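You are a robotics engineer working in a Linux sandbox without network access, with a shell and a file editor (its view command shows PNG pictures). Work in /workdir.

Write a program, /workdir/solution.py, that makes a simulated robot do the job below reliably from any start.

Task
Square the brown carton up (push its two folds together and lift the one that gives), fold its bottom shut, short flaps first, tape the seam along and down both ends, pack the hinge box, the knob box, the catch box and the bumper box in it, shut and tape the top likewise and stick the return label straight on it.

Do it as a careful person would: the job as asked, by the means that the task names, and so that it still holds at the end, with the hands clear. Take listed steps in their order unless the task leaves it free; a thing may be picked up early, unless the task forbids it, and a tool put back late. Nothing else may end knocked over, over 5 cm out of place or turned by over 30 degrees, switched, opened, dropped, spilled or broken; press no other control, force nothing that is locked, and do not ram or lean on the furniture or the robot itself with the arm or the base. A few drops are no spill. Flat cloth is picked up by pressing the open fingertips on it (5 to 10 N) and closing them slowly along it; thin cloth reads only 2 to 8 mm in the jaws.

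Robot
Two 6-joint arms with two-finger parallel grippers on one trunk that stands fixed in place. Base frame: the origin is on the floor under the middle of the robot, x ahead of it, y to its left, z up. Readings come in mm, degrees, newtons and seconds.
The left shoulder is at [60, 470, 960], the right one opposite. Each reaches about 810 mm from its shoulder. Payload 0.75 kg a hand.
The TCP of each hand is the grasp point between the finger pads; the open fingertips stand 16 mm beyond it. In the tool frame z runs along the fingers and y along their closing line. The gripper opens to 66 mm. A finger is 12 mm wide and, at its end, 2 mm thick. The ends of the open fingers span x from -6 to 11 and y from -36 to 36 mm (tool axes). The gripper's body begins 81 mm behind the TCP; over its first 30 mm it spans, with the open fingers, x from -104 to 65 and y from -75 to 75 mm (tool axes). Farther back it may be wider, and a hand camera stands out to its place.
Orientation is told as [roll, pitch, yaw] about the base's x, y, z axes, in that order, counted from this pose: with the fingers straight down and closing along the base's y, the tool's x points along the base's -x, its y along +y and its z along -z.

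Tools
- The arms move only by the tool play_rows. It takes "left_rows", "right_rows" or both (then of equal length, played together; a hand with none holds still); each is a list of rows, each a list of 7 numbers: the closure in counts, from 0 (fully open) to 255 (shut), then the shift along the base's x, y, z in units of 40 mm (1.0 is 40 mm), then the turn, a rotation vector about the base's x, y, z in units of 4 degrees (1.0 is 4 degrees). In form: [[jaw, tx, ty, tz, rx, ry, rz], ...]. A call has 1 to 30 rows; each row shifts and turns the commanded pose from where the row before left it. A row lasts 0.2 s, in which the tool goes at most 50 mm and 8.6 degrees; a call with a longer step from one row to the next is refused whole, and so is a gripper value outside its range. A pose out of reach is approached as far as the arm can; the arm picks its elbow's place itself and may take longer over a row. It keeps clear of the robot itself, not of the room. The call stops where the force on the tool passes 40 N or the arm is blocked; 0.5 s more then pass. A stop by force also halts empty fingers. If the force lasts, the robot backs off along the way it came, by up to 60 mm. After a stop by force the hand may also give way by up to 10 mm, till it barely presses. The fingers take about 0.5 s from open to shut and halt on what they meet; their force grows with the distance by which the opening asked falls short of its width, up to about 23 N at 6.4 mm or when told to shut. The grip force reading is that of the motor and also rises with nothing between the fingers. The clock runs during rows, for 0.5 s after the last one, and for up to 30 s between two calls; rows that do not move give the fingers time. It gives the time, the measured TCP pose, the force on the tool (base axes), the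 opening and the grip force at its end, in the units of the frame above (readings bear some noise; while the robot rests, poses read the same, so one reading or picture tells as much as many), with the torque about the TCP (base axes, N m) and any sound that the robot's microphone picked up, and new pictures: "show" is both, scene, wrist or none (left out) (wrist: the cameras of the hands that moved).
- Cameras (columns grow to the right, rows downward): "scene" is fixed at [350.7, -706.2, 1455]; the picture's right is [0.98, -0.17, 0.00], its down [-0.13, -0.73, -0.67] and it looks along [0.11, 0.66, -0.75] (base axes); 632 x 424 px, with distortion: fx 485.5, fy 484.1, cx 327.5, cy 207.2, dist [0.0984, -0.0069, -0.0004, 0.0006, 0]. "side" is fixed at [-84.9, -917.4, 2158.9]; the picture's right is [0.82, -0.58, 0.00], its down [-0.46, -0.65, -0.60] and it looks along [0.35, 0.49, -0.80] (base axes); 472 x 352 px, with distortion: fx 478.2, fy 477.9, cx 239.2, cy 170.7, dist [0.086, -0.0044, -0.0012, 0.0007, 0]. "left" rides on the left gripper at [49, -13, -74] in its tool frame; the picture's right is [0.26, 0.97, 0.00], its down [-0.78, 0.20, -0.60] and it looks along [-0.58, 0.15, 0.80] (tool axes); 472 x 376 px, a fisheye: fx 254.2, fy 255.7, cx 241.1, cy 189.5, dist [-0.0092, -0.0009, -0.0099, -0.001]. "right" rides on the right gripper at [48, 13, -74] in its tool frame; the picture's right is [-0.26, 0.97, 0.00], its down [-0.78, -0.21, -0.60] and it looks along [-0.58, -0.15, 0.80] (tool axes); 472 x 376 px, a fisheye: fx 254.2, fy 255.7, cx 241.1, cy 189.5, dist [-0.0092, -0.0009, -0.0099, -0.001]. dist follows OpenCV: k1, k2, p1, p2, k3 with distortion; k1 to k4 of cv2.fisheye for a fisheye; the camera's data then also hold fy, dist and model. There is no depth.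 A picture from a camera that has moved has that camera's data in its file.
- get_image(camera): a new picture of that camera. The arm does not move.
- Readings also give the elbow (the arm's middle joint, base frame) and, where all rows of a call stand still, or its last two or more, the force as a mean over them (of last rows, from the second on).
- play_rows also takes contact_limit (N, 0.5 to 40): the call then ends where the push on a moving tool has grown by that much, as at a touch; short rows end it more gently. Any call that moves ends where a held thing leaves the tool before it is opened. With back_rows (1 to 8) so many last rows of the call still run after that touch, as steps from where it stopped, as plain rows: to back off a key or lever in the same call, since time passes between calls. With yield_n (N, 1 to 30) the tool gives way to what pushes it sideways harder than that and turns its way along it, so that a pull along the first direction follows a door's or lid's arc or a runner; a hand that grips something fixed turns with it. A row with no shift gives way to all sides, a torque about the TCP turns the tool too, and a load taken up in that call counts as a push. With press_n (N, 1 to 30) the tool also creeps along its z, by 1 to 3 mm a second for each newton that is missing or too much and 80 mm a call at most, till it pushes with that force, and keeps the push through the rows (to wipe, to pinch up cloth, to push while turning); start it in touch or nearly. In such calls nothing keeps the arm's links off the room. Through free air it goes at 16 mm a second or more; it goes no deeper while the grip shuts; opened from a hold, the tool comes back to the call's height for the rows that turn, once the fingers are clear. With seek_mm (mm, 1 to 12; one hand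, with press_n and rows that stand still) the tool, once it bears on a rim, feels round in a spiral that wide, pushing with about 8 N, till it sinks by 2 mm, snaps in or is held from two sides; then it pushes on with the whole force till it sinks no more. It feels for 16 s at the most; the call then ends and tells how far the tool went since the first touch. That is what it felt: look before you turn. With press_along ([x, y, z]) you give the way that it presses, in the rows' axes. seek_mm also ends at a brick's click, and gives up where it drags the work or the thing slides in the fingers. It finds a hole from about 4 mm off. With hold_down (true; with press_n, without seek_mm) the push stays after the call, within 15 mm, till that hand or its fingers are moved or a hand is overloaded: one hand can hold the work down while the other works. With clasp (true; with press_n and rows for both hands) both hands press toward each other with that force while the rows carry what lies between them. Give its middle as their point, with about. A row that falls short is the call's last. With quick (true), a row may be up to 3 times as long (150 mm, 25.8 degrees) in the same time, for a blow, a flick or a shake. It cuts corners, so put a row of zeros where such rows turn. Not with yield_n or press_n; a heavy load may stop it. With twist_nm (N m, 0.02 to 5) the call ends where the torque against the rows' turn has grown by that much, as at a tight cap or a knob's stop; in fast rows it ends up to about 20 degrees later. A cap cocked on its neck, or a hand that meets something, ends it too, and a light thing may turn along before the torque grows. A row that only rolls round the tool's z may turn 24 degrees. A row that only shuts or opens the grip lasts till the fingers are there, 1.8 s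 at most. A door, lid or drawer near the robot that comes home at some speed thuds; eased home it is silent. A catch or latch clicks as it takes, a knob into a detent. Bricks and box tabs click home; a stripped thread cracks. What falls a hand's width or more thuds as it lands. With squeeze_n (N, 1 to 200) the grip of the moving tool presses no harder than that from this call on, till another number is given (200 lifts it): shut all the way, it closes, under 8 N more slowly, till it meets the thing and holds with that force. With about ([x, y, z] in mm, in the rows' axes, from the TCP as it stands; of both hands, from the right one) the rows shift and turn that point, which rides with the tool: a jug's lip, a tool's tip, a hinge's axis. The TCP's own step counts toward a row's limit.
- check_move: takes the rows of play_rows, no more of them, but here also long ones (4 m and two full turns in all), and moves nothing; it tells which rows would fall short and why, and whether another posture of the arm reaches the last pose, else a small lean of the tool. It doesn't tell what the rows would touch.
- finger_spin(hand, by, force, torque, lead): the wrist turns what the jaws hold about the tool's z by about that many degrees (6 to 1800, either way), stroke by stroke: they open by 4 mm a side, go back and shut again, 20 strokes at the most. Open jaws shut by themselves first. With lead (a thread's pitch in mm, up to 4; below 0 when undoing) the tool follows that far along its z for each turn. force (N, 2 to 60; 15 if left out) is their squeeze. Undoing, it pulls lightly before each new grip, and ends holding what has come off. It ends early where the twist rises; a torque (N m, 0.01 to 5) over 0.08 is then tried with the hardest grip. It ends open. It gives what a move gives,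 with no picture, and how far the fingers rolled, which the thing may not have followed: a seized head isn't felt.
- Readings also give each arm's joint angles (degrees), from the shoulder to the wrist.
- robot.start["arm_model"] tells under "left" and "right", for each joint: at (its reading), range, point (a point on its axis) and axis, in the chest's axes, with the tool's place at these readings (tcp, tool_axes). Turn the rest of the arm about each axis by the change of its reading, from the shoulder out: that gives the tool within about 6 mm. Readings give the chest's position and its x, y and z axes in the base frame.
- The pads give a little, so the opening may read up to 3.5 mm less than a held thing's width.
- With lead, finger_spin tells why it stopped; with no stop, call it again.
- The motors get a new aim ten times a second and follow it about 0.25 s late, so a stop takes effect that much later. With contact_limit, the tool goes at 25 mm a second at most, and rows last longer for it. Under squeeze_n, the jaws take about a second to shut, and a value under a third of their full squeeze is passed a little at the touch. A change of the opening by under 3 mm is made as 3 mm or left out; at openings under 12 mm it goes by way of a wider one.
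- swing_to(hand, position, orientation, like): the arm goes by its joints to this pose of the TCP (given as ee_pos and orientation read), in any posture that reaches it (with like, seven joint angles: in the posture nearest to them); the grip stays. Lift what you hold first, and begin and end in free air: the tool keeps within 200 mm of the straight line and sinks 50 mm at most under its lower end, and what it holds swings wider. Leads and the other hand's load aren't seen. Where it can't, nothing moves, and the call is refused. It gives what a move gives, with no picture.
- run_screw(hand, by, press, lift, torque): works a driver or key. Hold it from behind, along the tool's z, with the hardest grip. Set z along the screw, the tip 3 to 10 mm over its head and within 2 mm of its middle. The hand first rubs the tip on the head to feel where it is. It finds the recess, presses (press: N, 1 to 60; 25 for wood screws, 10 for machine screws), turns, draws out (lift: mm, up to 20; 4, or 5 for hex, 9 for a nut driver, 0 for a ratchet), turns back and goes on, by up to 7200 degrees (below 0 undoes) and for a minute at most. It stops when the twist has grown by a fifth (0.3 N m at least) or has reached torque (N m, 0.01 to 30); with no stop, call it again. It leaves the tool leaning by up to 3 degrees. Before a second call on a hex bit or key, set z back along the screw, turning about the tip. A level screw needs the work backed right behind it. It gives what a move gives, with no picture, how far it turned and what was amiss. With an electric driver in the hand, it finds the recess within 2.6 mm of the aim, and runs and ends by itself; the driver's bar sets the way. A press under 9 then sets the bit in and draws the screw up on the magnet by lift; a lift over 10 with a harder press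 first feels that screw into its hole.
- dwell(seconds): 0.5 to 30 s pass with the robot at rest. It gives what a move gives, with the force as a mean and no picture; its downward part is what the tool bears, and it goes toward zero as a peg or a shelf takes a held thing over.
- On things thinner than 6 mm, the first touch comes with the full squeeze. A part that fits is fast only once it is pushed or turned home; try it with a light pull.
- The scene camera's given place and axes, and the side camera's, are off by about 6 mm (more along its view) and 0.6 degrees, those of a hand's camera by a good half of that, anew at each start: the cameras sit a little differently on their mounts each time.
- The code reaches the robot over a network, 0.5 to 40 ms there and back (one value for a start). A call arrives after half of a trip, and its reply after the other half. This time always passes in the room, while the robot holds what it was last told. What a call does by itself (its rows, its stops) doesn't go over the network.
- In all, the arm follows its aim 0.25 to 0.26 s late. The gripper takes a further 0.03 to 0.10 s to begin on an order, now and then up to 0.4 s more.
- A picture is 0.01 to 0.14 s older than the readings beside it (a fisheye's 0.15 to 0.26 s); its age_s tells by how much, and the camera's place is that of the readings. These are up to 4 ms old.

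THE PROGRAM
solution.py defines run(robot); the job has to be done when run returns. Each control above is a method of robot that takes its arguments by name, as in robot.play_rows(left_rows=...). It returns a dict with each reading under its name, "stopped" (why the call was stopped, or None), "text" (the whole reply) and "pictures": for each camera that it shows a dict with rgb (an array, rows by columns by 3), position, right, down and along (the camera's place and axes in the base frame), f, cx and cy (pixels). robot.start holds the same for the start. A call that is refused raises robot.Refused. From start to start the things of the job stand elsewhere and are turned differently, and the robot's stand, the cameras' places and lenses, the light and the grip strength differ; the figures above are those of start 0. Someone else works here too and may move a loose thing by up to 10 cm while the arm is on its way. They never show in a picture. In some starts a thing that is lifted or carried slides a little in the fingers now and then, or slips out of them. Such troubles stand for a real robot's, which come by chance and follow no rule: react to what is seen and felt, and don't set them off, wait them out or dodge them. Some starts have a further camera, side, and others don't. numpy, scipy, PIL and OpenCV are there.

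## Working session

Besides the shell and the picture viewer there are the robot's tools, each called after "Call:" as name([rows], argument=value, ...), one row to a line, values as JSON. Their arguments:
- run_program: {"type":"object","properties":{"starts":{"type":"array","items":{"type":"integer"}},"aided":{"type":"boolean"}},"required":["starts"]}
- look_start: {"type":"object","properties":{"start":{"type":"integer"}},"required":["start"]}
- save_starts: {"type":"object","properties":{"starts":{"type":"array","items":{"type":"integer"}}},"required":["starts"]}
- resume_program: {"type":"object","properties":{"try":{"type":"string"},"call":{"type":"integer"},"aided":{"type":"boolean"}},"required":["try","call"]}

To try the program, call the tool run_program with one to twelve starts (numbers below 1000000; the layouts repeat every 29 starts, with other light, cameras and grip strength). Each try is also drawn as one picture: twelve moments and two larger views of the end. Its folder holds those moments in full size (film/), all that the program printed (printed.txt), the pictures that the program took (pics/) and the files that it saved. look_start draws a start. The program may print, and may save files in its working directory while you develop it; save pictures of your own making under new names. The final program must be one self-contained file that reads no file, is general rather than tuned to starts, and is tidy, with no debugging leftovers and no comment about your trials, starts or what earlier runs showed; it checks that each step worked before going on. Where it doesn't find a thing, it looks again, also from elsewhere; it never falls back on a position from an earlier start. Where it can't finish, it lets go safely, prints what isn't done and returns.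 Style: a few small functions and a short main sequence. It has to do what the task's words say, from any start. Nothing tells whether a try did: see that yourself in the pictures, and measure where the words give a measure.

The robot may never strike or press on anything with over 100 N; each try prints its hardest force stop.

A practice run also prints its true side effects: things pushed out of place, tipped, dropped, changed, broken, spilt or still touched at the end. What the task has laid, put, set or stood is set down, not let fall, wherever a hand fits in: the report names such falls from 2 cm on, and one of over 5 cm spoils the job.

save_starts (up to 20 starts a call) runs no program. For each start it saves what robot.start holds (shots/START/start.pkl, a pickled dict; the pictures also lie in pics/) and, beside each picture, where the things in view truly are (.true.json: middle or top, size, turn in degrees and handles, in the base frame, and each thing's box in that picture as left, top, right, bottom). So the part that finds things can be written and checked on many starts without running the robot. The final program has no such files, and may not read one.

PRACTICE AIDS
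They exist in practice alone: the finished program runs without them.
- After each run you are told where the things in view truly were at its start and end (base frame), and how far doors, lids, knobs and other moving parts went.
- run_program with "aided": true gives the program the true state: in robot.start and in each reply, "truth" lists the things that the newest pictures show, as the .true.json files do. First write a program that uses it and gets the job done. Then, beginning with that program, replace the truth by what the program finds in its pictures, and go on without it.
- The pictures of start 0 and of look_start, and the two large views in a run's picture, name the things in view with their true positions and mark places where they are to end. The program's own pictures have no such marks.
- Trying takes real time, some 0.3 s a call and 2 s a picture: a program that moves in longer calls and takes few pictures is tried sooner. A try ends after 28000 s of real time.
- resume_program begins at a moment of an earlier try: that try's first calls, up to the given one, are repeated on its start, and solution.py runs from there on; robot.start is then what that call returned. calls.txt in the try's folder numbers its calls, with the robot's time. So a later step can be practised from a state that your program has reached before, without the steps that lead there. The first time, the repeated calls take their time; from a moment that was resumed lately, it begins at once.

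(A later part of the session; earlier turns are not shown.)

View /workdir/v/a.png

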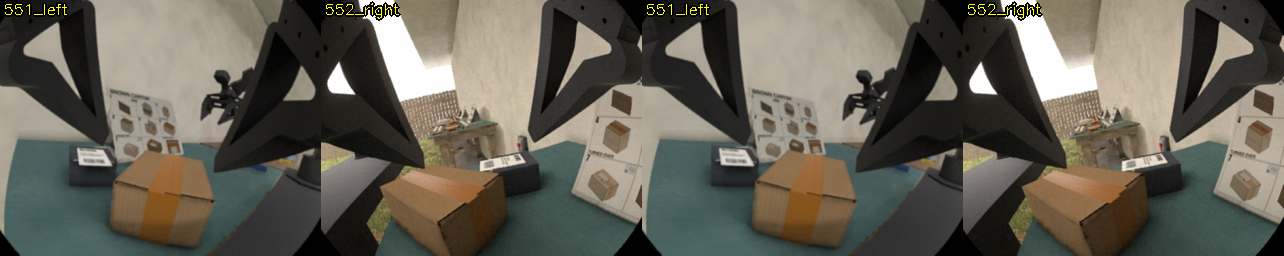

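```bash
cd /workdir; ls; wc -l s/*; cat mk.sh; cat e/b8.py; cat d/hooks.py
```

```text
P
P1
P2
P3
P4
__pycache__
base.py
d
e
exp
geo.py
last.sh
last_old.sh
mk.sh
mont.py
pics
runs
s
shots
solution.py
src
start0
t_a.py
t_cal.py
t_cal2.py
t_cal3.py
t_cl.py
t_cl2.py
t_col.py
t_col2.py
t_fit.py
t_g1.py
t_g2.py
t_g3.py
t_gun.py
t_id.py
t_id2.py
t_js.py
t_k.py
t_kin.py
t_kp.py
t_kp2.py
t_lag.py
t_lay.py
t_lay2.py
t_p1.py
t_p2.py
t_p3.py
t_p4.py
t_p5.py
t_p6.py
t_pack.py
t_pack2.py
t_r1.py
t_r2.py
t_r3.py
t_r4.py
t_r5.py
t_s1.py
t_s2.py
t_shape.py
t_st.py
t_tape.py
t_tape2.py
t_truth.py
t_v1.py
t_view.py
t_x.py
tl.py
v
vis.py
  188 s/1geo.py
  233 s/2see.py
  135 s/3rig.py
   98 s/4job.py
  143 s/5boxes.py
  103 s/6carton.py
  158 s/7flaps.py
   90 s/8pack.py
  138 s/8tape.py
   27 s/8xlabel.py
 1313 total
#!/bin/bash
# mk.sh e/X.py [try call]   (try: 068 or 068_start6)
cd /workdir; cat s/[0-9]*.py d/dev.py d/hooks.py "$1" > solution.py
if [ -n "$2" ]; then echo "RESUME = '$(base64 -w0 $(ls runs/$2*/ck_$3.bin | head -1))'" >> solution.py; fi
python3 -m py_compile solution.py
def run(robot):
    job = begin(robot); DETAIL[0] = 1; left, right = job.hands
    put_gun(job); say(taped(job), NOW.get('blue tape gun'))
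    job.spot = Frame(400, -190, -50, (227, 157, 103)); line_up(job, 103, (90, 90, 90))
    job.fly({right: (*gaze(job.feeder.at(0, -90, 90), 260, 60, 62), OPEN)}, 140); mark(job, 'ready')
    roll = take_label(job); say(roll); mark(job, 'label')
def _flat():
    t = KNOWN['back wall']; u = unit(np.cross(UP, t['axis'])); u *= -np.sign(u[1]); c = vec(*t['centre']) - 75 * u
    return vec(*c[:2], bearing(u))
def _obj(n):
    t = KNOWN.get(n); return t and vec(*t.get('centre', t.get('top'))[:2], t['yaw'])
FINDS = [0]
_find = find
def find(*a, **k):
    f = _find(*a, **k); LAST['fit'] = f
    return f
def hook_find(name, truth):
    if name not in globals(): return
    f = globals()[name]
    def w(*a, **k):
        FINDS[0] += 1; blob = dumps((name, a, k, NOW)); r = f(*a, **k); fit = LAST['fit']
        open(f'find_{CALLS[0]}_{FINDS[0]}.bin', 'wb').write(blob)
        try: t = truth(*a)
        except Exception: t = None
        F = r[0] if isinstance(r, tuple) else r
        d = None if t is None or F is None else F.pose - t
        if d is not None: d[2] = wrap(d[2], 0, 180)
        if F is None or d is None or name not in QUIET or abs(d).max() > 9 or fit.share < 0.8:
            say(f'  #{CALLS[0]}_{FINDS[0]}', name[5:], a[0] if isinstance(a[0], str) else '', F and fm(F.pose), 'err', d is not None and fm(d), '%.2f/%d' % (fit.share, fit.agreed), fm(fit.values[3:]))
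        return r
    globals()[name] = w
QUIET = {'find_box', 'find_gun'}
hook_find('find_flat', lambda *a: _flat())
hook_find('find_box', lambda n, *a: _obj(n + ' box'))
hook_find('find_gun', lambda *a: _obj('blue tape gun'))
hook_find('find_feeder', lambda *a: Frame(*_obj('return label')).moved(0, 26).pose)
def tell(job, tag, F=None, hands='lr'):
    s = f'   {tag} #{CALLS[0]}'
    for h in job.hands:
        if h.name[0] in hands:
            o = (lambda p: F.of(p)) if F else (lambda p: p); z = o(np.zeros(3))
            s += f' {h.name[0]}: tip {fm(o(h.tip()))} e {fm(o(h.pose[0] - h.aim[0]) - z)} F {fm(o(h.force) - z)} w{h.width:.0f} |'
    say(s, state())
def boxes(tag=''):
    say('   ', tag, *[f"{n[0]}:{fm(t['centre'])} y{t['yaw']:.0f}" + (f" t{t['tilt']}" if t['tilt'] else '') for n in BOXES for t in [NOW.get(n + ' box')] if t])
_pick = pick_box
def pick_box(job, hand, name, *a):
    r = _pick(job, hand, name, *a); t = NOW.get(name + ' box')
    say(f'  #{CALLS[0]} pick', hand.name[0], name, r, 'w%.1f' % hand.width, t and ('in tool', fm((vec(*t['centre']) - hand.pose[0]) @ hand.pose[1]), 't', t['tilt'])); return r
watch('survey', 'carry', 'draw_nearer', 'make_room')
def _lying(*a):
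    t = KNOWN['brown carton']; return vec(*t['centre'][:2], t['yaw'])
hook_find('find_lying', _lying)
watch('bring_round', 'square', 'stand_up')
def _upright(*a):
    T = NOW
    for p, q in (('left wall', 'right wall'),):
        if p in T and q in T:
            p, q = vec(*T[p]['centre']), vec(*T[q]['centre']); return vec(*((p + q) / 2)[:2], bearing(q - p))
    t = KNOWN['inside']; return vec(*t['top'][:2], t['yaw'])
hook_find('find_upright', _upright)
watch('fold_short_flaps', 'fold_long_flaps')
from scipy.spatial import cKDTree
def _arm(name, p, R, jaw=0):
    q = joints(name, p, R); e = SHOULDER[name] + 305.9 * (sin(q[1] + 11.3) * heading(q[0]) + cos(q[1] + 11.3) * UP); w = p - 200 * R[:, 2]
    fore = np.array([w + k * (e - w) + 28 * d for k in np.linspace(0, 1, 10) for d in np.r_[np.eye(3), -np.eye(3)]])
    return np.vstack([p + np.vstack([BODY, FINGERS - np.sign(FINGERS[:, 1:2]) * vec(0, 33 * jaw / 255, 0)]) @ R.T, fore])
_move = Rig.move
def _checked(job, paths, *a, **k):
    P = {h: paths.get(h, (*h.aim, h.jaw)) for h in job.hands}; P = {h: [w] if isinstance(w, tuple) else w for h, w in P.items()}; least = (99, 0); sl = (99, 0, 0)
    for i in range(max(map(len, P.values()))):
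        W = {h: (*w[min(i, len(w) - 1)], h.jaw)[:3] for h, w in P.items()}
        A, B = (_arm(h.name, *W[h]) for h in job.hands); least = min(least, (int(cKDTree(A).query(B)[0].min()), i))
        sl = min(sl, *((int(slack(h.name, *W[h])), h.name[0], i) for h in paths))
    if least[0] < 18 or sl[0] < 1: say(f'  #{CALLS[0] + 1} !! hands', least, 'slack', sl)
    return _move(job, paths, *a, **k)
Rig.move = _checked
from scipy.optimize import least_squares
def gun_true(job):
    g = NOW.get('blue tape gun')
    if not g: return None
    c, h = vec(*g['centre']), vec(*g['handles'][0]); y = job.right.pose[1][:, 1] * LAST.get('gy', -1)
    def res(r):
        G = Rotation.from_rotvec(r).as_matrix(); ext = np.abs(G[2]) @ vec(307, 125, 58)
        return np.r_[G @ vec(-93.5, -17.5, 0) - (h - c), 10 * (G[:, 1] - y), np.degrees(np.arccos(G[2, 2])) - g['tilt'], 0.5 * (ext - (g['foot_top_z'][1] - g['foot_top_z'][0]))]
    x = unit(c - h); y0 = unit(y - (y @ x) * x)
    G = Rotation.from_rotvec(least_squares(res, Rotation.from_matrix(np.column_stack([x, y0, np.cross(x, y0)]) @ turn(UP, -10.6)).as_rotvec()).x).as_matrix()
    return c + G @ vec(141.5, -51, 0), G
def gun_tell(job, tag=''):
    LAST['gy'] = np.sign(tool(0, 0)[:, 1] @ vec(0, 1, 0)); g = gun_true(job); F = job.carton
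    if not g: return say('   ', tag, 'no gun')
    try: T = _upright(); T = Frame(*T[:2], wrap(T[2], -45, 180))
    except Exception: T = F
    B = np.array([T.u, T.v, UP]); x, z = B @ g[1][:, 0], B @ g[1][:, 2]; p, R = job.right.pose
    say(f'   {tag} #{CALLS[0]} roller', fm(T.of(g[0]) - F.size[2] * UP), 'pitch %.0f side %.0f yaw %.0f' % (np.degrees(np.arctan2(-x[0], -x[2])), np.degrees(np.arcsin(z[2])), np.degrees(np.arctan2(-z[0], z[1]))),
        'in hand', fm((g[0] - p) @ R), 'F', fm(B @ job.right.force), 'w%.1f' % job.right.width, state().split(' carton')[0], fm(T.pose - F.pose))
watch('take_gun', 'put_gun', 'tape')
DETAIL = [0]
def gun_look(job, tag):
    if DETAIL[0]: job.look('right'); gun_tell(job, tag)
watch('lay_tape')
watch('lay_down')
watch('open_wide', 'pack_box')
def inbox(job, name, tag):
    if not DETAIL[0]: return
    job.look('right'); F = job.carton
    try: T = _upright(); T = Frame(*T[:2], wrap(T[2], -45, 180))
    except Exception: T = F
    h = job.right
    say(f'   {tag} #{CALLS[0]} tip', fm(F.of(h.tip())), 'e', fm(F.of(h.pose[0]) - F.of(h.aim[0])), 'w%.0f' % h.width, 'dF', fm(F.of(T.c)[:2]), '%.0f' % (T.yaw - F.yaw),
        *[f"{n[0]}:{fm(T.of(vec(*t['centre'])) - BOXES[n][2] / 2 * UP)} y{wrap(t['yaw'] - T.yaw - 90, 0, 180):.0f}" + (f" t{t['tilt']}" if t['tilt'] else '') for n in BOXES for t in [NOW.get(n + ' box')] if t and abs(T.of(vec(*t['centre']))[:2]).max() < 115],
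        *[f"{n[0]}={t['now']:.0f}" for n, t in NOW.items() if 'top flap' in n and abs(t['now']) > 3])
watch('line_up')
def label_tell(job, tag, F, cams=('left', 'right')):
    if not DETAIL[0]: return
    job.look(*cams[:1]); t = NOW.get('return label')
    if cams[1:]: job.look(*cams[1:]); t = NOW.get('return label') or t
    h = job.left
    say(f'   {tag} #{CALLS[0]} tip', fm(F.of(h.tip())), 'e', fm(F.of(h.pose[0]) - F.of(h.aim[0])), 'w%.1f' % h.width, 'F', fm(F.of(h.force + F.c)),
        t and ('label', fm(F.of(vec(*t['centre']))), 'y%.0f t%s' % (t['yaw'] - F.yaw, t.get('tilt')), t.get('size'), t.get('foot_top_z')))
```

```bash
cd /workdir; cat s/1geo.py s/2see.py s/3rig.py
```

```text
"""Erects, packs, tapes and labels the carton. Millimetres, degrees and newtons, in the base frame."""
import re
from contextlib import suppress

import cv2
import numpy as np
from scipy.linalg import block_diag
from scipy.spatial.transform import Rotation

TABLE = 740.0
UP = np.array([0.0, 0.0, 1.0])
SHOULDER = {"left": np.array([60.0, 470.0, 960.0]), "right": np.array([60.0, -470.0, 960.0])}
STIFFNESS = np.array([78.0, 250, 227, 38, 70, 10])  # N m per radian, from the waist to the wrist
TIP = 16.0
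RIM, FLAP = 103, 74  # the height of the carton's walls, and what its open flaps add
OPEN, SHUT = 0, 255
BOXES = {"catch": (70, 44, 28), "bumper": (60, 40, 24), "hinge": (92, 50, 30), "knob": (78, 52, 40)}
BOX_PAINTS = {"catch": ("red", "white"), "bumper": ("yellow", "grass", "white"), "hinge": ("blue", "white"), "knob": ("green", "white")}
FOOTPRINT = np.array([(s, w, 0) for s in np.linspace(-0.5, 0.5, 7) for w in np.linspace(-0.5, 0.5, 5)])


class Failed(Exception):
    pass


# ---------------------------------------------------------------- geometry

def vec(*v):
    return np.array(v, float)


def unit(v):
    return np.asarray(v, float) / np.linalg.norm(v)


def sin(deg):
    return np.sin(np.radians(deg))


def cos(deg):
    return np.cos(np.radians(deg))


def heading(deg):
    return vec(cos(deg), sin(deg), 0)


def bearing(v):
    return float(np.degrees(np.arctan2(v[1], v[0])))


def wrap(deg, about=0.0, period=360.0):
    return (deg - about + period / 2) % period - period / 2 + about


def spun(degrees):
    return cv2.Rodrigues(np.radians(degrees))[0]


def turn(axis, deg):
    return spun(unit(axis) * deg)


def rotvec(R):
    return Rotation.from_matrix(R).as_rotvec(degrees=True)


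def tool(azimuth, tilt, roll=0.0):
    """Tool axes: the fingers lean from straight down by tilt towards azimuth, then roll about themselves."""
    return turn(UP, azimuth) @ turn((0, 1, 0), -tilt) @ np.diag([-1.0, 1, -1]) @ turn(UP, roll)


def at_tip(point, R, *jaw, aside=0.0):
    """The way point that puts the fingertips at a point; with aside, the upper fingertip that far from the middle (lower, if negative)."""
    return (point - TIP * R[:, 2] - np.sign(R[2, 1]) * aside * R[:, 1], R, *jaw)


def jaw_for(width):
    return int(round(SHUT * (1 - width / 66)))


class Frame:
    """A place on the table, and the size of what stands there. Its coordinates are s along u, w along v and z above the table."""

    def __init__(self, x, y, yaw, size=(0, 0, 0)):
        self.c, self.yaw, self.u, self.v = vec(x, y, TABLE), yaw, heading(yaw), heading(yaw + 90)
        self.pose, self.size = vec(x, y, yaw), vec(*size)

    def at(self, s, w, z):
        return self.c + s * self.u + w * self.v + z * UP

    def of(self, p):
        return (p - self.c) @ np.array([self.u, self.v, UP]).T

    def moved(self, s, w, size=None):
        return Frame(*self.at(s, w, 0)[:2], self.yaw, self.size if size is None else size)

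    def towards(self, other, share):
        return Frame(*(self.pose + share * (other.pose - self.pose)), self.size)

    def footprint(self):
        return self.c + FOOTPRINT * self.size @ np.array([self.u, self.v, UP])


def clearance(points, things):
    """How far the points keep from the nearest of some things; negative inside one."""
    gaps = [(abs(F.of(points)) - F.size * (0.5, 0.5, 1)).max(1).min() for F in things]
    return min(gaps, default=99)


def gap(F, things):
    return min(clearance(F.footprint(), things), *(clearance(thing.footprint(), [F]) for thing in things))


# ---------------------------------------------------------------- the arm

def joints(side, p, R):
    """Waist, shoulder, elbow, forearm roll, wrist bend and wrist roll for a TCP pose; the arm is straight if it is too far."""
    w = p - 200 * R[:, 2] - SHOULDER[side]
    d = np.clip(np.linalg.norm(w), 60, 605.8)
    upper = np.degrees(np.arctan2(np.hypot(w[0], w[1]), w[2]) - np.arccos((305.9 ** 2 + d * d - 300 ** 2) / (2 * 305.9 * d)))
    fore = upper + 180 - np.degrees(np.arccos((305.9 ** 2 + 300 ** 2 - d * d) / (2 * 305.9 * 300)))
    M = tool(bearing(w), 180 - fore).T @ R
    return vec(bearing(w), upper - 11.3, fore - upper + 11.3, bearing(M[:, 2]), bearing((M[2, 2], np.hypot(*M[:2, 2]))), bearing((-M[2, 0], M[2, 1])))


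def posed(side, q):
    """The TCP pose for these joint angles."""
    out, upper, fore = heading(q[0]), q[1] + 11.3, q[1] + q[2]
    wrist = SHOULDER[side] + 305.9 * (sin(upper) * out + cos(upper) * UP) + 300 * (sin(fore) * out + cos(fore) * UP)
    R = tool(q[0], 180 - fore) @ turn(UP, q[3]) @ turn((0, 1, 0), q[4]) @ turn(UP, q[5])
    return wrist + 200 * R[:, 2], R


def nudged(side, p, R, change):
    """The pose after the joints have turned a little."""
    q = joints(side, p, R)
    after, R = posed(side, q + change)
    return p + after - posed(side, q)[0], R


def pushing(side, pose, force, torque=None):
    """The way point at which the soft joints, held at the pose, exert a force and a torque about the TCP (or else at the fingertips)."""
    p, R = pose[:2]
    torque = np.cross(TIP * R[:, 2], force) if torque is None else torque
    loads = [(q - p) @ force + np.radians(rotvec(Q @ R.T)) @ torque for q, Q in (nudged(side, p, R, e) for e in np.eye(6))]
    return (*nudged(side, p, R, 3.283 * vec(*loads) / STIFFNESS), *pose[2:])


def slack(side, p, R, *_):
    """The least that a pose leaves of the joints' ranges, the arm's reach and the way to its stand; negative where it can't be had."""
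    q, reach = joints(side, p, R)[1:], 604 - np.linalg.norm(p - 200 * R[:, 2] - SHOULDER[side])
    stand = (p + BODY @ R.T - (195, 1e4, 855)).max(1).min()
    return min(*(q - (-99, -99, -168, 12, -168)), *((68, 175, 168, 122, 168) - q), reach, stand)


def ease(side, path):
    """The least slack along a path; negative where the wrist would have to flip."""
    flips = np.abs(np.diff([joints(side, *w[:2]) for w in path], axis=0)).max(initial=0) > 170
    return min(-50 if flips else 99, *(slack(side, *w) for w in path))


def lattice(x, y, z):
    return np.stack(np.meshgrid(*(np.linspace(a, b, 2 + int((b - a) / 14)) for a, b in (x, y, z))), -1).reshape(-1, 3)


# Points of the hand behind its fingers, in tool axes: finger roots, rail, both cameras and wrist.
BODY = np.vstack([lattice((-37, 20), (-60, 60), (-75, -52)), lattice((-22, 22), (-75, 75), (-100, -75)), lattice((45, 65), (-26, 26), (-92, -72)),
                  lattice((-104, -55), (-21, 21), (-125, -80)), lattice((-28, 28), (-35, 35), (-215, -100))])
FINGERS = np.array([(x, side * (33 + thick * share), z) for z, thick in ((16, 2), (4, 7), (-8, 13), (-20, 18), (-35, 25))
                    for x in (-7, 11) for side in (-1, 1) for share in (0, 1)], float)
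HAND = np.vstack([BODY, FINGERS])


def above(p, R, floor):
    """The pose, raised if need be till all of the hand is that high above the table."""
    return p + max(0, TABLE + floor - p[2] - (HAND @ R[2]).min()) * UP, R


def within_reach(side, p, R):
    """The pose, drawn towards the shoulder if it would stretch the arm."""
    w = p - 200 * R[:, 2] - SHOULDER[side]
    excess = np.hypot(*w[:2]) - np.sqrt(max(598 ** 2 - w[2] ** 2, 0))
    return p - max(excess, 0) * heading(bearing(w)), R


def cloud(p, R, *_):
    return p + HAND @ R.T


# ---------------------------------------------------------------- pictures

# Each paint's typical log(red / green) and log(blue / green), once the picture is balanced on the table's colour.
PAINTS = {"table": [(-.29, 0), (-.21, -.01)], "dark": [(0, 0), (-.06, .08), (.05, -.09)], "card": [(.19, -.28), (.26, -.41)],
          "orange": [(.4, -.53), (.42, -.8)], "yellow": [(.21, -.95), (.18, -.68)], "red": [(.7, -.08)], "blue": [(-.4, .42), (-.22, .3)],
          "green": [(-.47, -.35), (-.28, -.2)], "grass": [(0, -.33), (-.03, -.6), (-.04, -.82), (.08, -.48)], "white": []}
CARD = ("card", "orange")
CAMERAS = ("left", "right", "scene", "side")


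class Calibration:
    """For each camera, the error of its mounting (shift, turn) and the zero errors of the six joints that carry it."""

    def __init__(self):
        self.errors, self.balance = np.zeros((4, 12)), {}
        on_hand, fixed = [2.5] * 3 + [0.3] * 3 + [1, 0.8, 1, 2.5, 2, 2.5], [5] * 3 + [0.5] * 3 + [1] * 6
        self.trust = np.diag(vec(*on_hand * 2, *fixed * 2) ** -2)

    def of(self, camera):
        return self.errors[CAMERAS.index(camera)]


def paint_map(rgb, camera, balances):
    """The index of each pixel's paint."""
    level = np.log(cv2.GaussianBlur(rgb, (0, 0), 0.7) + 4)
    tone = np.dstack([level[..., 0] - level[..., 1], level[..., 2] - level[..., 1], level.mean(-1)])
    table = tone[(tone[..., 0] < -0.17) & (abs(tone[..., 1]) < 0.16) & (tone[..., 2] > 3.8)]
    if len(table) > 6000:
        balances[camera] = np.median(table, axis=0) + (0.29, 0, 0)
    tone -= balances.get(camera, vec(0, 0, 4.7))
    kinds, samples = zip(*[(i, s) for i, paint in enumerate(PAINTS.values()) for s in paint])
    paint = np.uint8(kinds)[np.argmin([(tone[..., 0] - a) ** 2 + (tone[..., 1] - b) ** 2 for a, b in samples], axis=0)]
    paint[(paint == 1) & (tone[..., 2] > 0.05)] = len(PAINTS) - 1
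    paint[rgb.max(-1) < 22] = 1
    return paint


class View:
    """A picture and its camera, which is fixed or rides on a hand whose pose was read."""

    def __init__(self, camera, data, calibration, read=None):
        self.camera, self.data, self.calibration, self.read = camera, data, calibration, read
        self.rgb = np.float32(data["rgb"])
        self.paint = paint_map(self.rgb, camera, calibration.balance)
        p, R = read or (np.zeros(3), np.eye(3))
        self.mount = (data["position"] - p) @ R, R.T @ np.column_stack([data[k] for k in ("right", "down", "along")])

    def shows(self, paints, hiding=("dark",)):
        """1 where the picture has one of the paints, 0 where something may hide them, else -1."""
        return np.float32([1 if name in paints else 0 if name in hiding else -1 for name in PAINTS])[self.paint]

    def place(self, errors=None):
        errors = self.calibration.of(self.camera) if errors is None else errors
        p, R = nudged(self.camera, *self.read, errors[6:]) if self.read else (np.zeros(3), np.eye(3))
        return p + R @ (self.mount[0] + errors[:3]), R @ self.mount[1] @ spun(errors[3:6])

    def pixels(self, points, errors=None):
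        origin, axes = self.place(errors)
        x, y, z = np.moveaxis((points - origin) @ axes, -1, 0)
        k = self.data["dist"]
        if self.data["model"] == "fisheye":
            r = np.hypot(x, y) + 1e-9
            angle = np.arctan2(r, z)
            scale = angle / r * np.polyval([*k[3::-1], 1], np.minimum(angle, 1.2) ** 2)
        else:
            z = np.maximum(z, 1)
            scale = np.polyval([k[4], k[1], k[0], 1], np.minimum((x * x + y * y) / z / z, 1.5)) / z
        return np.stack([self.data["f"] * x * scale + self.data["cx"], self.data["fy"] * y * scale + self.data["cy"]], -1)


def sample(image, pixels, smooth=cv2.INTER_NEAREST):
    return cv2.remap(image, np.float32(pixels), None, smooth)


def rim(faces, count=12):
    """Points round each four-cornered face."""
    return faces[:, :, None] + (np.arange(count) + 0.5)[:, None] / count * (np.roll(faces, -1, 1) - faces)[:, :, None]


def cover(view, pixels):
    mask = np.zeros(view.paint.shape, np.uint8)
    for face in pixels:
        cv2.fillPoly(mask, [np.int32(8 * np.clip(face.reshape(-1, 2), -3000, 3000))], 1, shift=3)
    return mask


def match(view, evidence, pixels, reach):
    """The points of a thing's outline that have an edge of the picture within reach: their numbers, normals, edge places and
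    weights. Last, how much outline lies on an edge, and how much is in plain sight."""
    mask, along = cover(view, pixels), np.gradient(pixels, axis=2).reshape(-1, 2)
    pixels, step = pixels.reshape(-1, 2), np.linalg.norm(along, axis=1)
    normal = along[:, ::-1] * (1, -1) / (step[:, None] + 1e-9)
    outward = np.diff(np.int8(sample(mask, pixels[:, None] + vec(2.5, -2.5)[:, None] * normal[:, None])))[:, 0]
    which = np.flatnonzero(outward * (pixels > 4).all(1) * (pixels < vec(*mask.shape[::-1]) - 5).all(1))
    if not len(which):
        return which, normal[which], pixels[which], step[which], np.zeros(2)
    normal, offsets = normal[which] * outward[which, None], np.arange(-reach - 4.0, reach + 5)
    lines = pixels[which, None] + offsets[:, None] * normal[:, None]
    seen = sample(evidence, lines)
    edge = cv2.filter2D(seen, -1, vec(1, 1, 1, 0, 0, 0, -1, -1, -1)[None] / 6) > 0.8
    nearest = offsets[np.argmin(np.where(edge, abs(offsets), 99), axis=1)]
    slope = np.linalg.norm(np.gradient(sample(view.rgb, lines, cv2.INTER_LINEAR), axis=1), axis=2)
    weight = slope ** 4 * edge * (abs(offsets - nearest[:, None]) < 4) + 1e-9
    shift, found, share = weight @ offsets / weight.sum(1), edge.any(1), np.minimum(step[which], 12) / 12
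    agrees = found & (abs(shift) < 2.5)
    plain = agrees | (seen[:, [reach, -reach - 1]] != 0).all(1)
    return which[found], normal[found], (pixels[which] + shift[:, None] * normal)[found], share[found], vec(share @ agrees, share @ plain)


def slopes_of(view, outlines, errors, found):
    """How far each matched point misses its edge, and how that changes with the shape's parameters and the camera's errors."""
    which, normal, edges = found[:3]
    miss = lambda points, errors: ((view.pixels(points.reshape(-1, 3)[which], errors) - edges) * normal).sum(1)
    base = miss(outlines[0], errors)
    changed = [miss(points, errors) for points in outlines[1:]] + [miss(outlines[0], errors + 0.01 * e) for e in np.eye(12)]
    return base, (np.array(changed) - base).T / 0.01


class Fit:
    """A shape's parameters, fitted to its outline in some views together with the calibration and a little play in each view."""

    def __init__(self, shape, guess, doubt, views, evidence, reaches=(30, 22, 14, 8, 5, 5)):
        self.calibration, n = views[0].calibration, len(guess)
        prior = np.r_[guess, self.calibration.errors.ravel(), np.zeros(6 * len(views))]
        trust = block_diag(np.diag((vec(*doubt) + 1e-3) ** -2), self.calibration.trust, np.diag(np.tile([1.0] * 3 + [16] * 3, len(views))))
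        spread = np.zeros((len(views), 12, len(prior)))
        for i, view in enumerate(views):
            spread[i, :, n + 12 * CAMERAS.index(view.camera):][:, :12] = np.eye(12)
            spread[i, :6, n + 48 + 6 * i:][:, :6] = np.eye(6)
        x = prior.copy()
        for reach in reaches:
            outlines = [rim(shape(*x[:n] + 0.01 * e)) for e in np.eye(n + 1, n, -1)]
            found = [match(view, seen, view.pixels(outlines[0], to @ x), reach) for view, seen, to in zip(views, evidence, spread)]
            parts = [slopes_of(view, outlines, to @ x, f) for view, to, f in zip(views, spread, found)]
            slopes = np.vstack([s @ np.vstack([np.eye(n, len(x)), to]) for (_, s), to in zip(parts, spread)])
            base, share, step = np.concatenate([b for b, _ in parts]), np.concatenate([f[3] for f in found]), np.zeros(len(x))
            for _ in range(6):
                weighted = slopes.T * share / 6 / (1 + ((base + slopes @ step) / (0.3 * reach)) ** 2) ** 2
                step = -np.linalg.solve(weighted @ slopes + trust, weighted @ base + trust @ (x - prior))
            x += step
        covariance = np.linalg.inv(weighted @ slopes + trust)
        self.values, self.doubt = x[:n], np.sqrt(np.diag(covariance))[:n]
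        self.errors, self.covariance = x[n:n + 48].reshape(4, 12), covariance[n:n + 48, n:n + 48]
        self.agreed, self.plain = sum(f[4] for f in found)
        self.score, self.share = 2 * self.agreed - self.plain, self.agreed / (self.plain + 1)

    def learn(self):
        self.calibration.errors, self.calibration.trust = self.errors, np.linalg.inv(self.covariance)


def scan(shape, guess, span, turns, views, evidence, cell=5):
    """Likely poses of a shape, best first: its shadow as cast from each camera is slid over that picture's plan of the table."""
    faces = shape(*guess)
    level, half = faces[..., 2].mean(), int(1.6 * abs(faces[..., :2] - guess[:2]).max() / cell) + 4
    steps = cell * np.arange(-(span // cell) - half, span // cell + half + 1)
    grid = np.dstack(np.broadcast_arrays(guess[0] + steps, guess[1] + steps[:, None], level))
    plans, found = [sample(seen, view.pixels(grid)) for view, seen in zip(views, evidence)], []
    for by in turns:
        pose, score = guess + by * np.eye(len(guess))[2], 0
        faces = shape(*pose)
        for view, plan in zip(views, plans):
            eye, mask = view.place()[0], np.zeros((2 * half + 1,) * 2, np.float32)
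            shadow = eye + (faces - eye) * (eye[2] - level) / np.maximum(eye[2] - faces[..., 2:], 20)
            for face in (shadow[..., :2] - guess[:2]) / cell + half:
                cv2.fillPoly(mask, [np.int32(8 * face)], 1, shift=3)
            score = score + cv2.matchTemplate(plan, 2 * mask - cv2.dilate(mask, np.ones((7, 7))), cv2.TM_CCORR)
        _, best, _, place = cv2.minMaxLoc(score)
        pose[:2] += cell * (vec(*place) - span // cell)
        found.append((best, pose))
    return [pose for _, pose in sorted(found, key=lambda f: -f[0])]


def find(shape, paints, guess, views, span, turns, doubt=(), hiding=("dark",), reaches=(14, 10, 7, 5, 5), tries=2):
    """The best fit of a shape of these paints within span of the guess."""
    starts = scan(shape, vec(*guess), span, turns, views, [view.shows(paints[:1], (*hiding, *paints)) for view in views])
    evidence = [view.shows(paints, hiding) for view in views]
    return max((Fit(shape, pose, (30, 30, 20, *doubt), views, evidence, reaches) for pose in starts[:tries]), key=lambda fit: fit.score)


# ---------------------------------------------------------------- the things' shapes

def block(F, s, w, z):
    """The six faces of a block that spans these ranges in a frame."""
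    corners = np.array([F.at(a, b, c) for a in s for b in w for c in z])
    return corners[[[0, 1, 3, 2], [4, 5, 7, 6], [0, 1, 5, 4], [2, 3, 7, 6], [0, 2, 6, 4], [1, 3, 7, 5]]]


def box_shape(length, width, height):
    return lambda x, y, yaw, z=0.0: block(Frame(x, y, yaw), (-length / 2, length / 2), (-width / 2, width / 2), (z, z + height))


def flat_carton(x, y, yaw):
    F = Frame(x, y, yaw)
    return np.concatenate([block(F, (-186, 35), (-127, 127), (0, 4)), block(F, (35, 186), (-123, 123), (2, 6)),
                           block(F, (-186, -35), (-123, 123), (6, 10)), block(F, (-35, 186), (-127, 127), (9, 12.5))])


def lying_carton(x, y, yaw, angle, end):
    """The carton on its front wall, with its short walls raised by an angle and its far end at w = end."""
    F = Frame(x, y, yaw)
    ring = [(-113 + 226 * i + 155 * k * cos(angle), 157 * k * sin(angle)) for i, k in ((0, 0), (1, 0), (1, 1), (0, 1))]
    walls = [[F.at(s, w, z) for (s, z), w in ((a, end), (b, end), (b, -126), (a, -126))] for a, b in zip(ring, ring[1:] + ring[:1])]
    return np.array(walls + [[F.at(s, end, z) for s, z in ring]] * int(end < 100))


def upright_carton(x, y, yaw, skew, top, near, far, ends):
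    """The carton with the rim of its walls at the height top, and its upper flaps folded in by these angles."""
    F = Frame(x, y, yaw)
    F.v = heading(yaw + 90 + skew)
    faces = [*block(F, (-113.5, 113.5), (-78.5, 78.5), (0, top))]
    for side, angle in ((-1, near), (1, far)):
        w, z = side * (77.5 - 76 * sin(angle)), top + 1 + 76 * cos(angle)
        faces.append([F.at(-110, side * 77.5, top), F.at(110, side * 77.5, top), F.at(110, w, z), F.at(-110, w, z)])
        s, z = side * (112.5 - 76 * sin(ends)), top - 3 + 76 * cos(ends)
        faces.append([F.at(side * 112.5, -74, top - 3), F.at(side * 112.5, 74, top - 3), F.at(s, 74, z), F.at(s, -74, z)])
    return np.array(faces)


def label_shape(x, y, yaw):
    return block(Frame(x, y, yaw), (-38, 38), (-57, 57), (75, 75))[5:]


# The tape gun's blue handle and hub, from the middle of its roller, in the axes that it has lying on the table.
SECTION = [(25.8, -15), (40.8, -15), (44.3, -11.5), (44.3, 11.5), (40.8, 15), (25.8, 15), (22.3, 11.5), (22.3, -11.5)]
HANDLE = np.array([[(x0, *a), (x0, *b), (x1, *b), (x1, *a)] for a, b in zip(SECTION, SECTION[1:] + SECTION[:1])
                   for x0, x1 in ((-296.5, -240), (-240, -166.5))])
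HUB = np.array([[(38 * cos(a + b) - 107, 38 * sin(a + b) + 59.5, 24) for b in (0, 30, 180, 210)] for a in range(0, 180, 30)])


def lying_gun(x, y, yaw):
    return Frame(x, y, yaw).at(141.5, -51, 30) + np.vstack([HANDLE, HUB]) @ turn(UP, yaw).T


# ---------------------------------------------------------------- moving and looking

class Hand:
    """One arm: its pose as read, the reading aimed at, and the command that should bring that reading about."""

    def __init__(self, name, calibration):
        self.name, self.calibration, self.jaw = name, calibration, OPEN

    def corrected(self, p, R, sign=1):
        return nudged(self.name, p, R, sign * self.calibration.of(self.name)[6:])

    @property
    def pose(self):
        return self.corrected(*self.reading)

    @property
    def aim(self):
        return self.corrected(*self.target)

    def tip(self, aside=0.0):
        p, R = self.pose
        return p + TIP * R[:, 2] + np.sign(R[2, 1]) * aside * R[:, 1]

    def read(self, reply, anew):
        R = Rotation.from_euler("xyz", reply[self.name + "_orientation"], degrees=True).as_matrix() @ tool(0, 0)
        self.reading, self.width = (vec(*reply[self.name + "_ee_pos"]), R), reply[self.name + "_gripper_width"]
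        self.force = vec(*reply[self.name + "_contact_force"])
        if anew:
            self.target, self.drift = self.reading, np.zeros(3)
            self.command = self.lead(*self.aim, self.jaw)

    def trim(self):
        """In free air, what the hand is off its aim goes into the next command."""
        self.command = (self.command[0] + self.reading[0] - self.target[0], *self.command[1:])

    def lead(self, p, R, jaw):
        """Makes the pose the hand's aim, and gives the command that allows for the joints' errors, sag and friction."""
        before, self.target, self.jaw = joints(self.name, *self.target), self.corrected(p, R, -1), jaw
        q = joints(self.name, *self.target)
        self.drift = np.clip(self.drift + (q - before)[:3] / 0.15, -1, 1)
        load = 6.6 * sin(q[1] + 11.3) + 4.0 * sin(q[1] + q[2])
        extra = vec(0.1, 0.28 + 0.06 * load, 0.42) * self.drift - vec(0, 0.25 + 0.11 * load, 0.45)
        return (*nudged(self.name, *self.target, np.r_[extra, 0, 0, 0]), jaw)


def split(poses, goals, length, angle):
    """Steps from the poses to the goals, as many for every hand, within a length, an angle and what shoulder and elbow do with ease."""
    n = 1
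    for h in goals:
        (p, R), (p1, R1) = poses[h][:2], goals[h][:2]
        a, b = joints(h.name, p, R), joints(h.name, p1, R1)
        n = int(np.ceil(max(n, np.linalg.norm(p1 - p) / length, np.linalg.norm(rotvec(R1 @ R.T)) / angle,
                            abs(b[1] - a[1]) / np.interp(b[1], (25, 55), (7, 4)), abs(b[2] - a[2]) / 9)))
    between = lambda a, b, k: (a[0] + k * (b[0] - a[0]), spun(k * rotvec(b[1] @ a[1].T)) @ a[1], b[2])
    return [{h: between(poses[h], goals[h], k / n) for h in goals} for k in range(1, n + 1)]


def flight(hand, goal, floor):
    """Way points that rise, cross joint by joint with all of the hand above the floor height, and come down on the goal."""
    lifted = lambda pose: within_reach(hand.name, *above(*pose[:2], floor))
    a, b = (joints(hand.name, *lifted(pose)) for pose in (hand.aim, goal))
    way = [lifted(posed(hand.name, a + (b - a) * k)) for k in np.linspace(0, 1, 7)]
    return way[:1] + [(*pose, *goal[2:]) for pose in way[1:]] + [goal]


class Rig:
    """The two arms and the cameras."""

    def __init__(self, robot):
        self.robot, self.calibration = robot, Calibration()
        self.left, self.right = self.hands = Hand("left", self.calibration), Hand("right", self.calibration)
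        self.note(robot.start, True)
        self.first = [self.view(*item) for item in robot.start["pictures"].items()]
        self.fixed = [view.camera for view in self.first if not view.read]

    def note(self, reply, anew=False):
        for hand in self.hands:
            hand.read(reply, anew)

    def view(self, camera, data):
        return View(camera, data, self.calibration, {hand.name: hand.reading for hand in self.hands}.get(camera))

    def look(self, *cameras):
        return [self.view(name, self.robot.get_image(camera=name)["pictures"][name]) for name in cameras]

    def move(self, paths, speed=150.0, spin=35.0, rest=0, **options):
        """The hands go through their way points (TCP, axes[, jaw]) together. Gives the sounds heard meanwhile."""
        paths = {h: [path] if isinstance(path, tuple) else path for h, path in paths.items()}
        steps, heard = [{h: h.command for h in paths}], ""
        for i in range(max(map(len, paths.values()))):
            goals = {h: (*path[min(i, len(path) - 1)], h.jaw)[:3] for h, path in paths.items()}
            for step in split({h: h.aim for h in paths}, goals, 0.2 * speed, 0.2 * spin):
                steps += split(steps[-1], {h: h.lead(*step[h]) for h in paths}, 49.0, 8.4)
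        steps += steps[-1:] * rest
        for first in range(0, len(steps) - 1, 30):
            part, rows = steps[first:first + 31], {}
            for h in paths:
                poses, h.command = [step[h] for step in part], part[-1][h]
                rows[h.name + "_rows"] = [[int(b[2]), *((b[0] - a[0]) / 40).tolist(), *(rotvec(b[1] @ a[1].T) / 4).tolist()]
                                          for a, b in zip(poses, poses[1:])]
            reply = self.robot.play_rows(**rows, **options)
            short = re.findall(r"short by ([\d.]+) mm and ([\d.]+) degrees", reply["text"])
            stop = reply["stopped"] or ("out of reach" if any(float(mm) > 12 or float(deg) > 6 for mm, deg in short) else None)
            self.note(reply, bool(stop))
            if stop:
                raise Failed(f"a move was stopped: {stop}")
            heard += reply.get("heard") or ""
        return heard

    def settle(self, paths, speed=150.0, spin=35.0):
        """A move that comes to rest in free air."""
        self.move(paths, speed, spin, rest=2)
        for hand in paths:
            hand.trim()

    def fly(self, goals, floor=195):
        self.settle({h: flight(h, goal, floor) for h, goal in goals.items()}, 220, 42)

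    def shift(self, hand, by, **options):
        p, R = hand.aim
        self.move({hand: (p + by, R)}, **options)

    def grip(self, hand, jaw, rest=2, **options):
        self.move({hand: (*hand.aim, jaw)}, rest=rest, **options)

    def wait(self, seconds):
        self.note(self.robot.dwell(seconds=seconds))


def gaze(target, distance, azimuth, tilt, roll=0.0):
    """The hand's pose that has a target well in view of its camera, beside the fingers."""
    R = tool(azimuth, tilt, roll)
    return target - R @ vec(48 - distance * sin(15), 0, distance * cos(15) - 74), R
```

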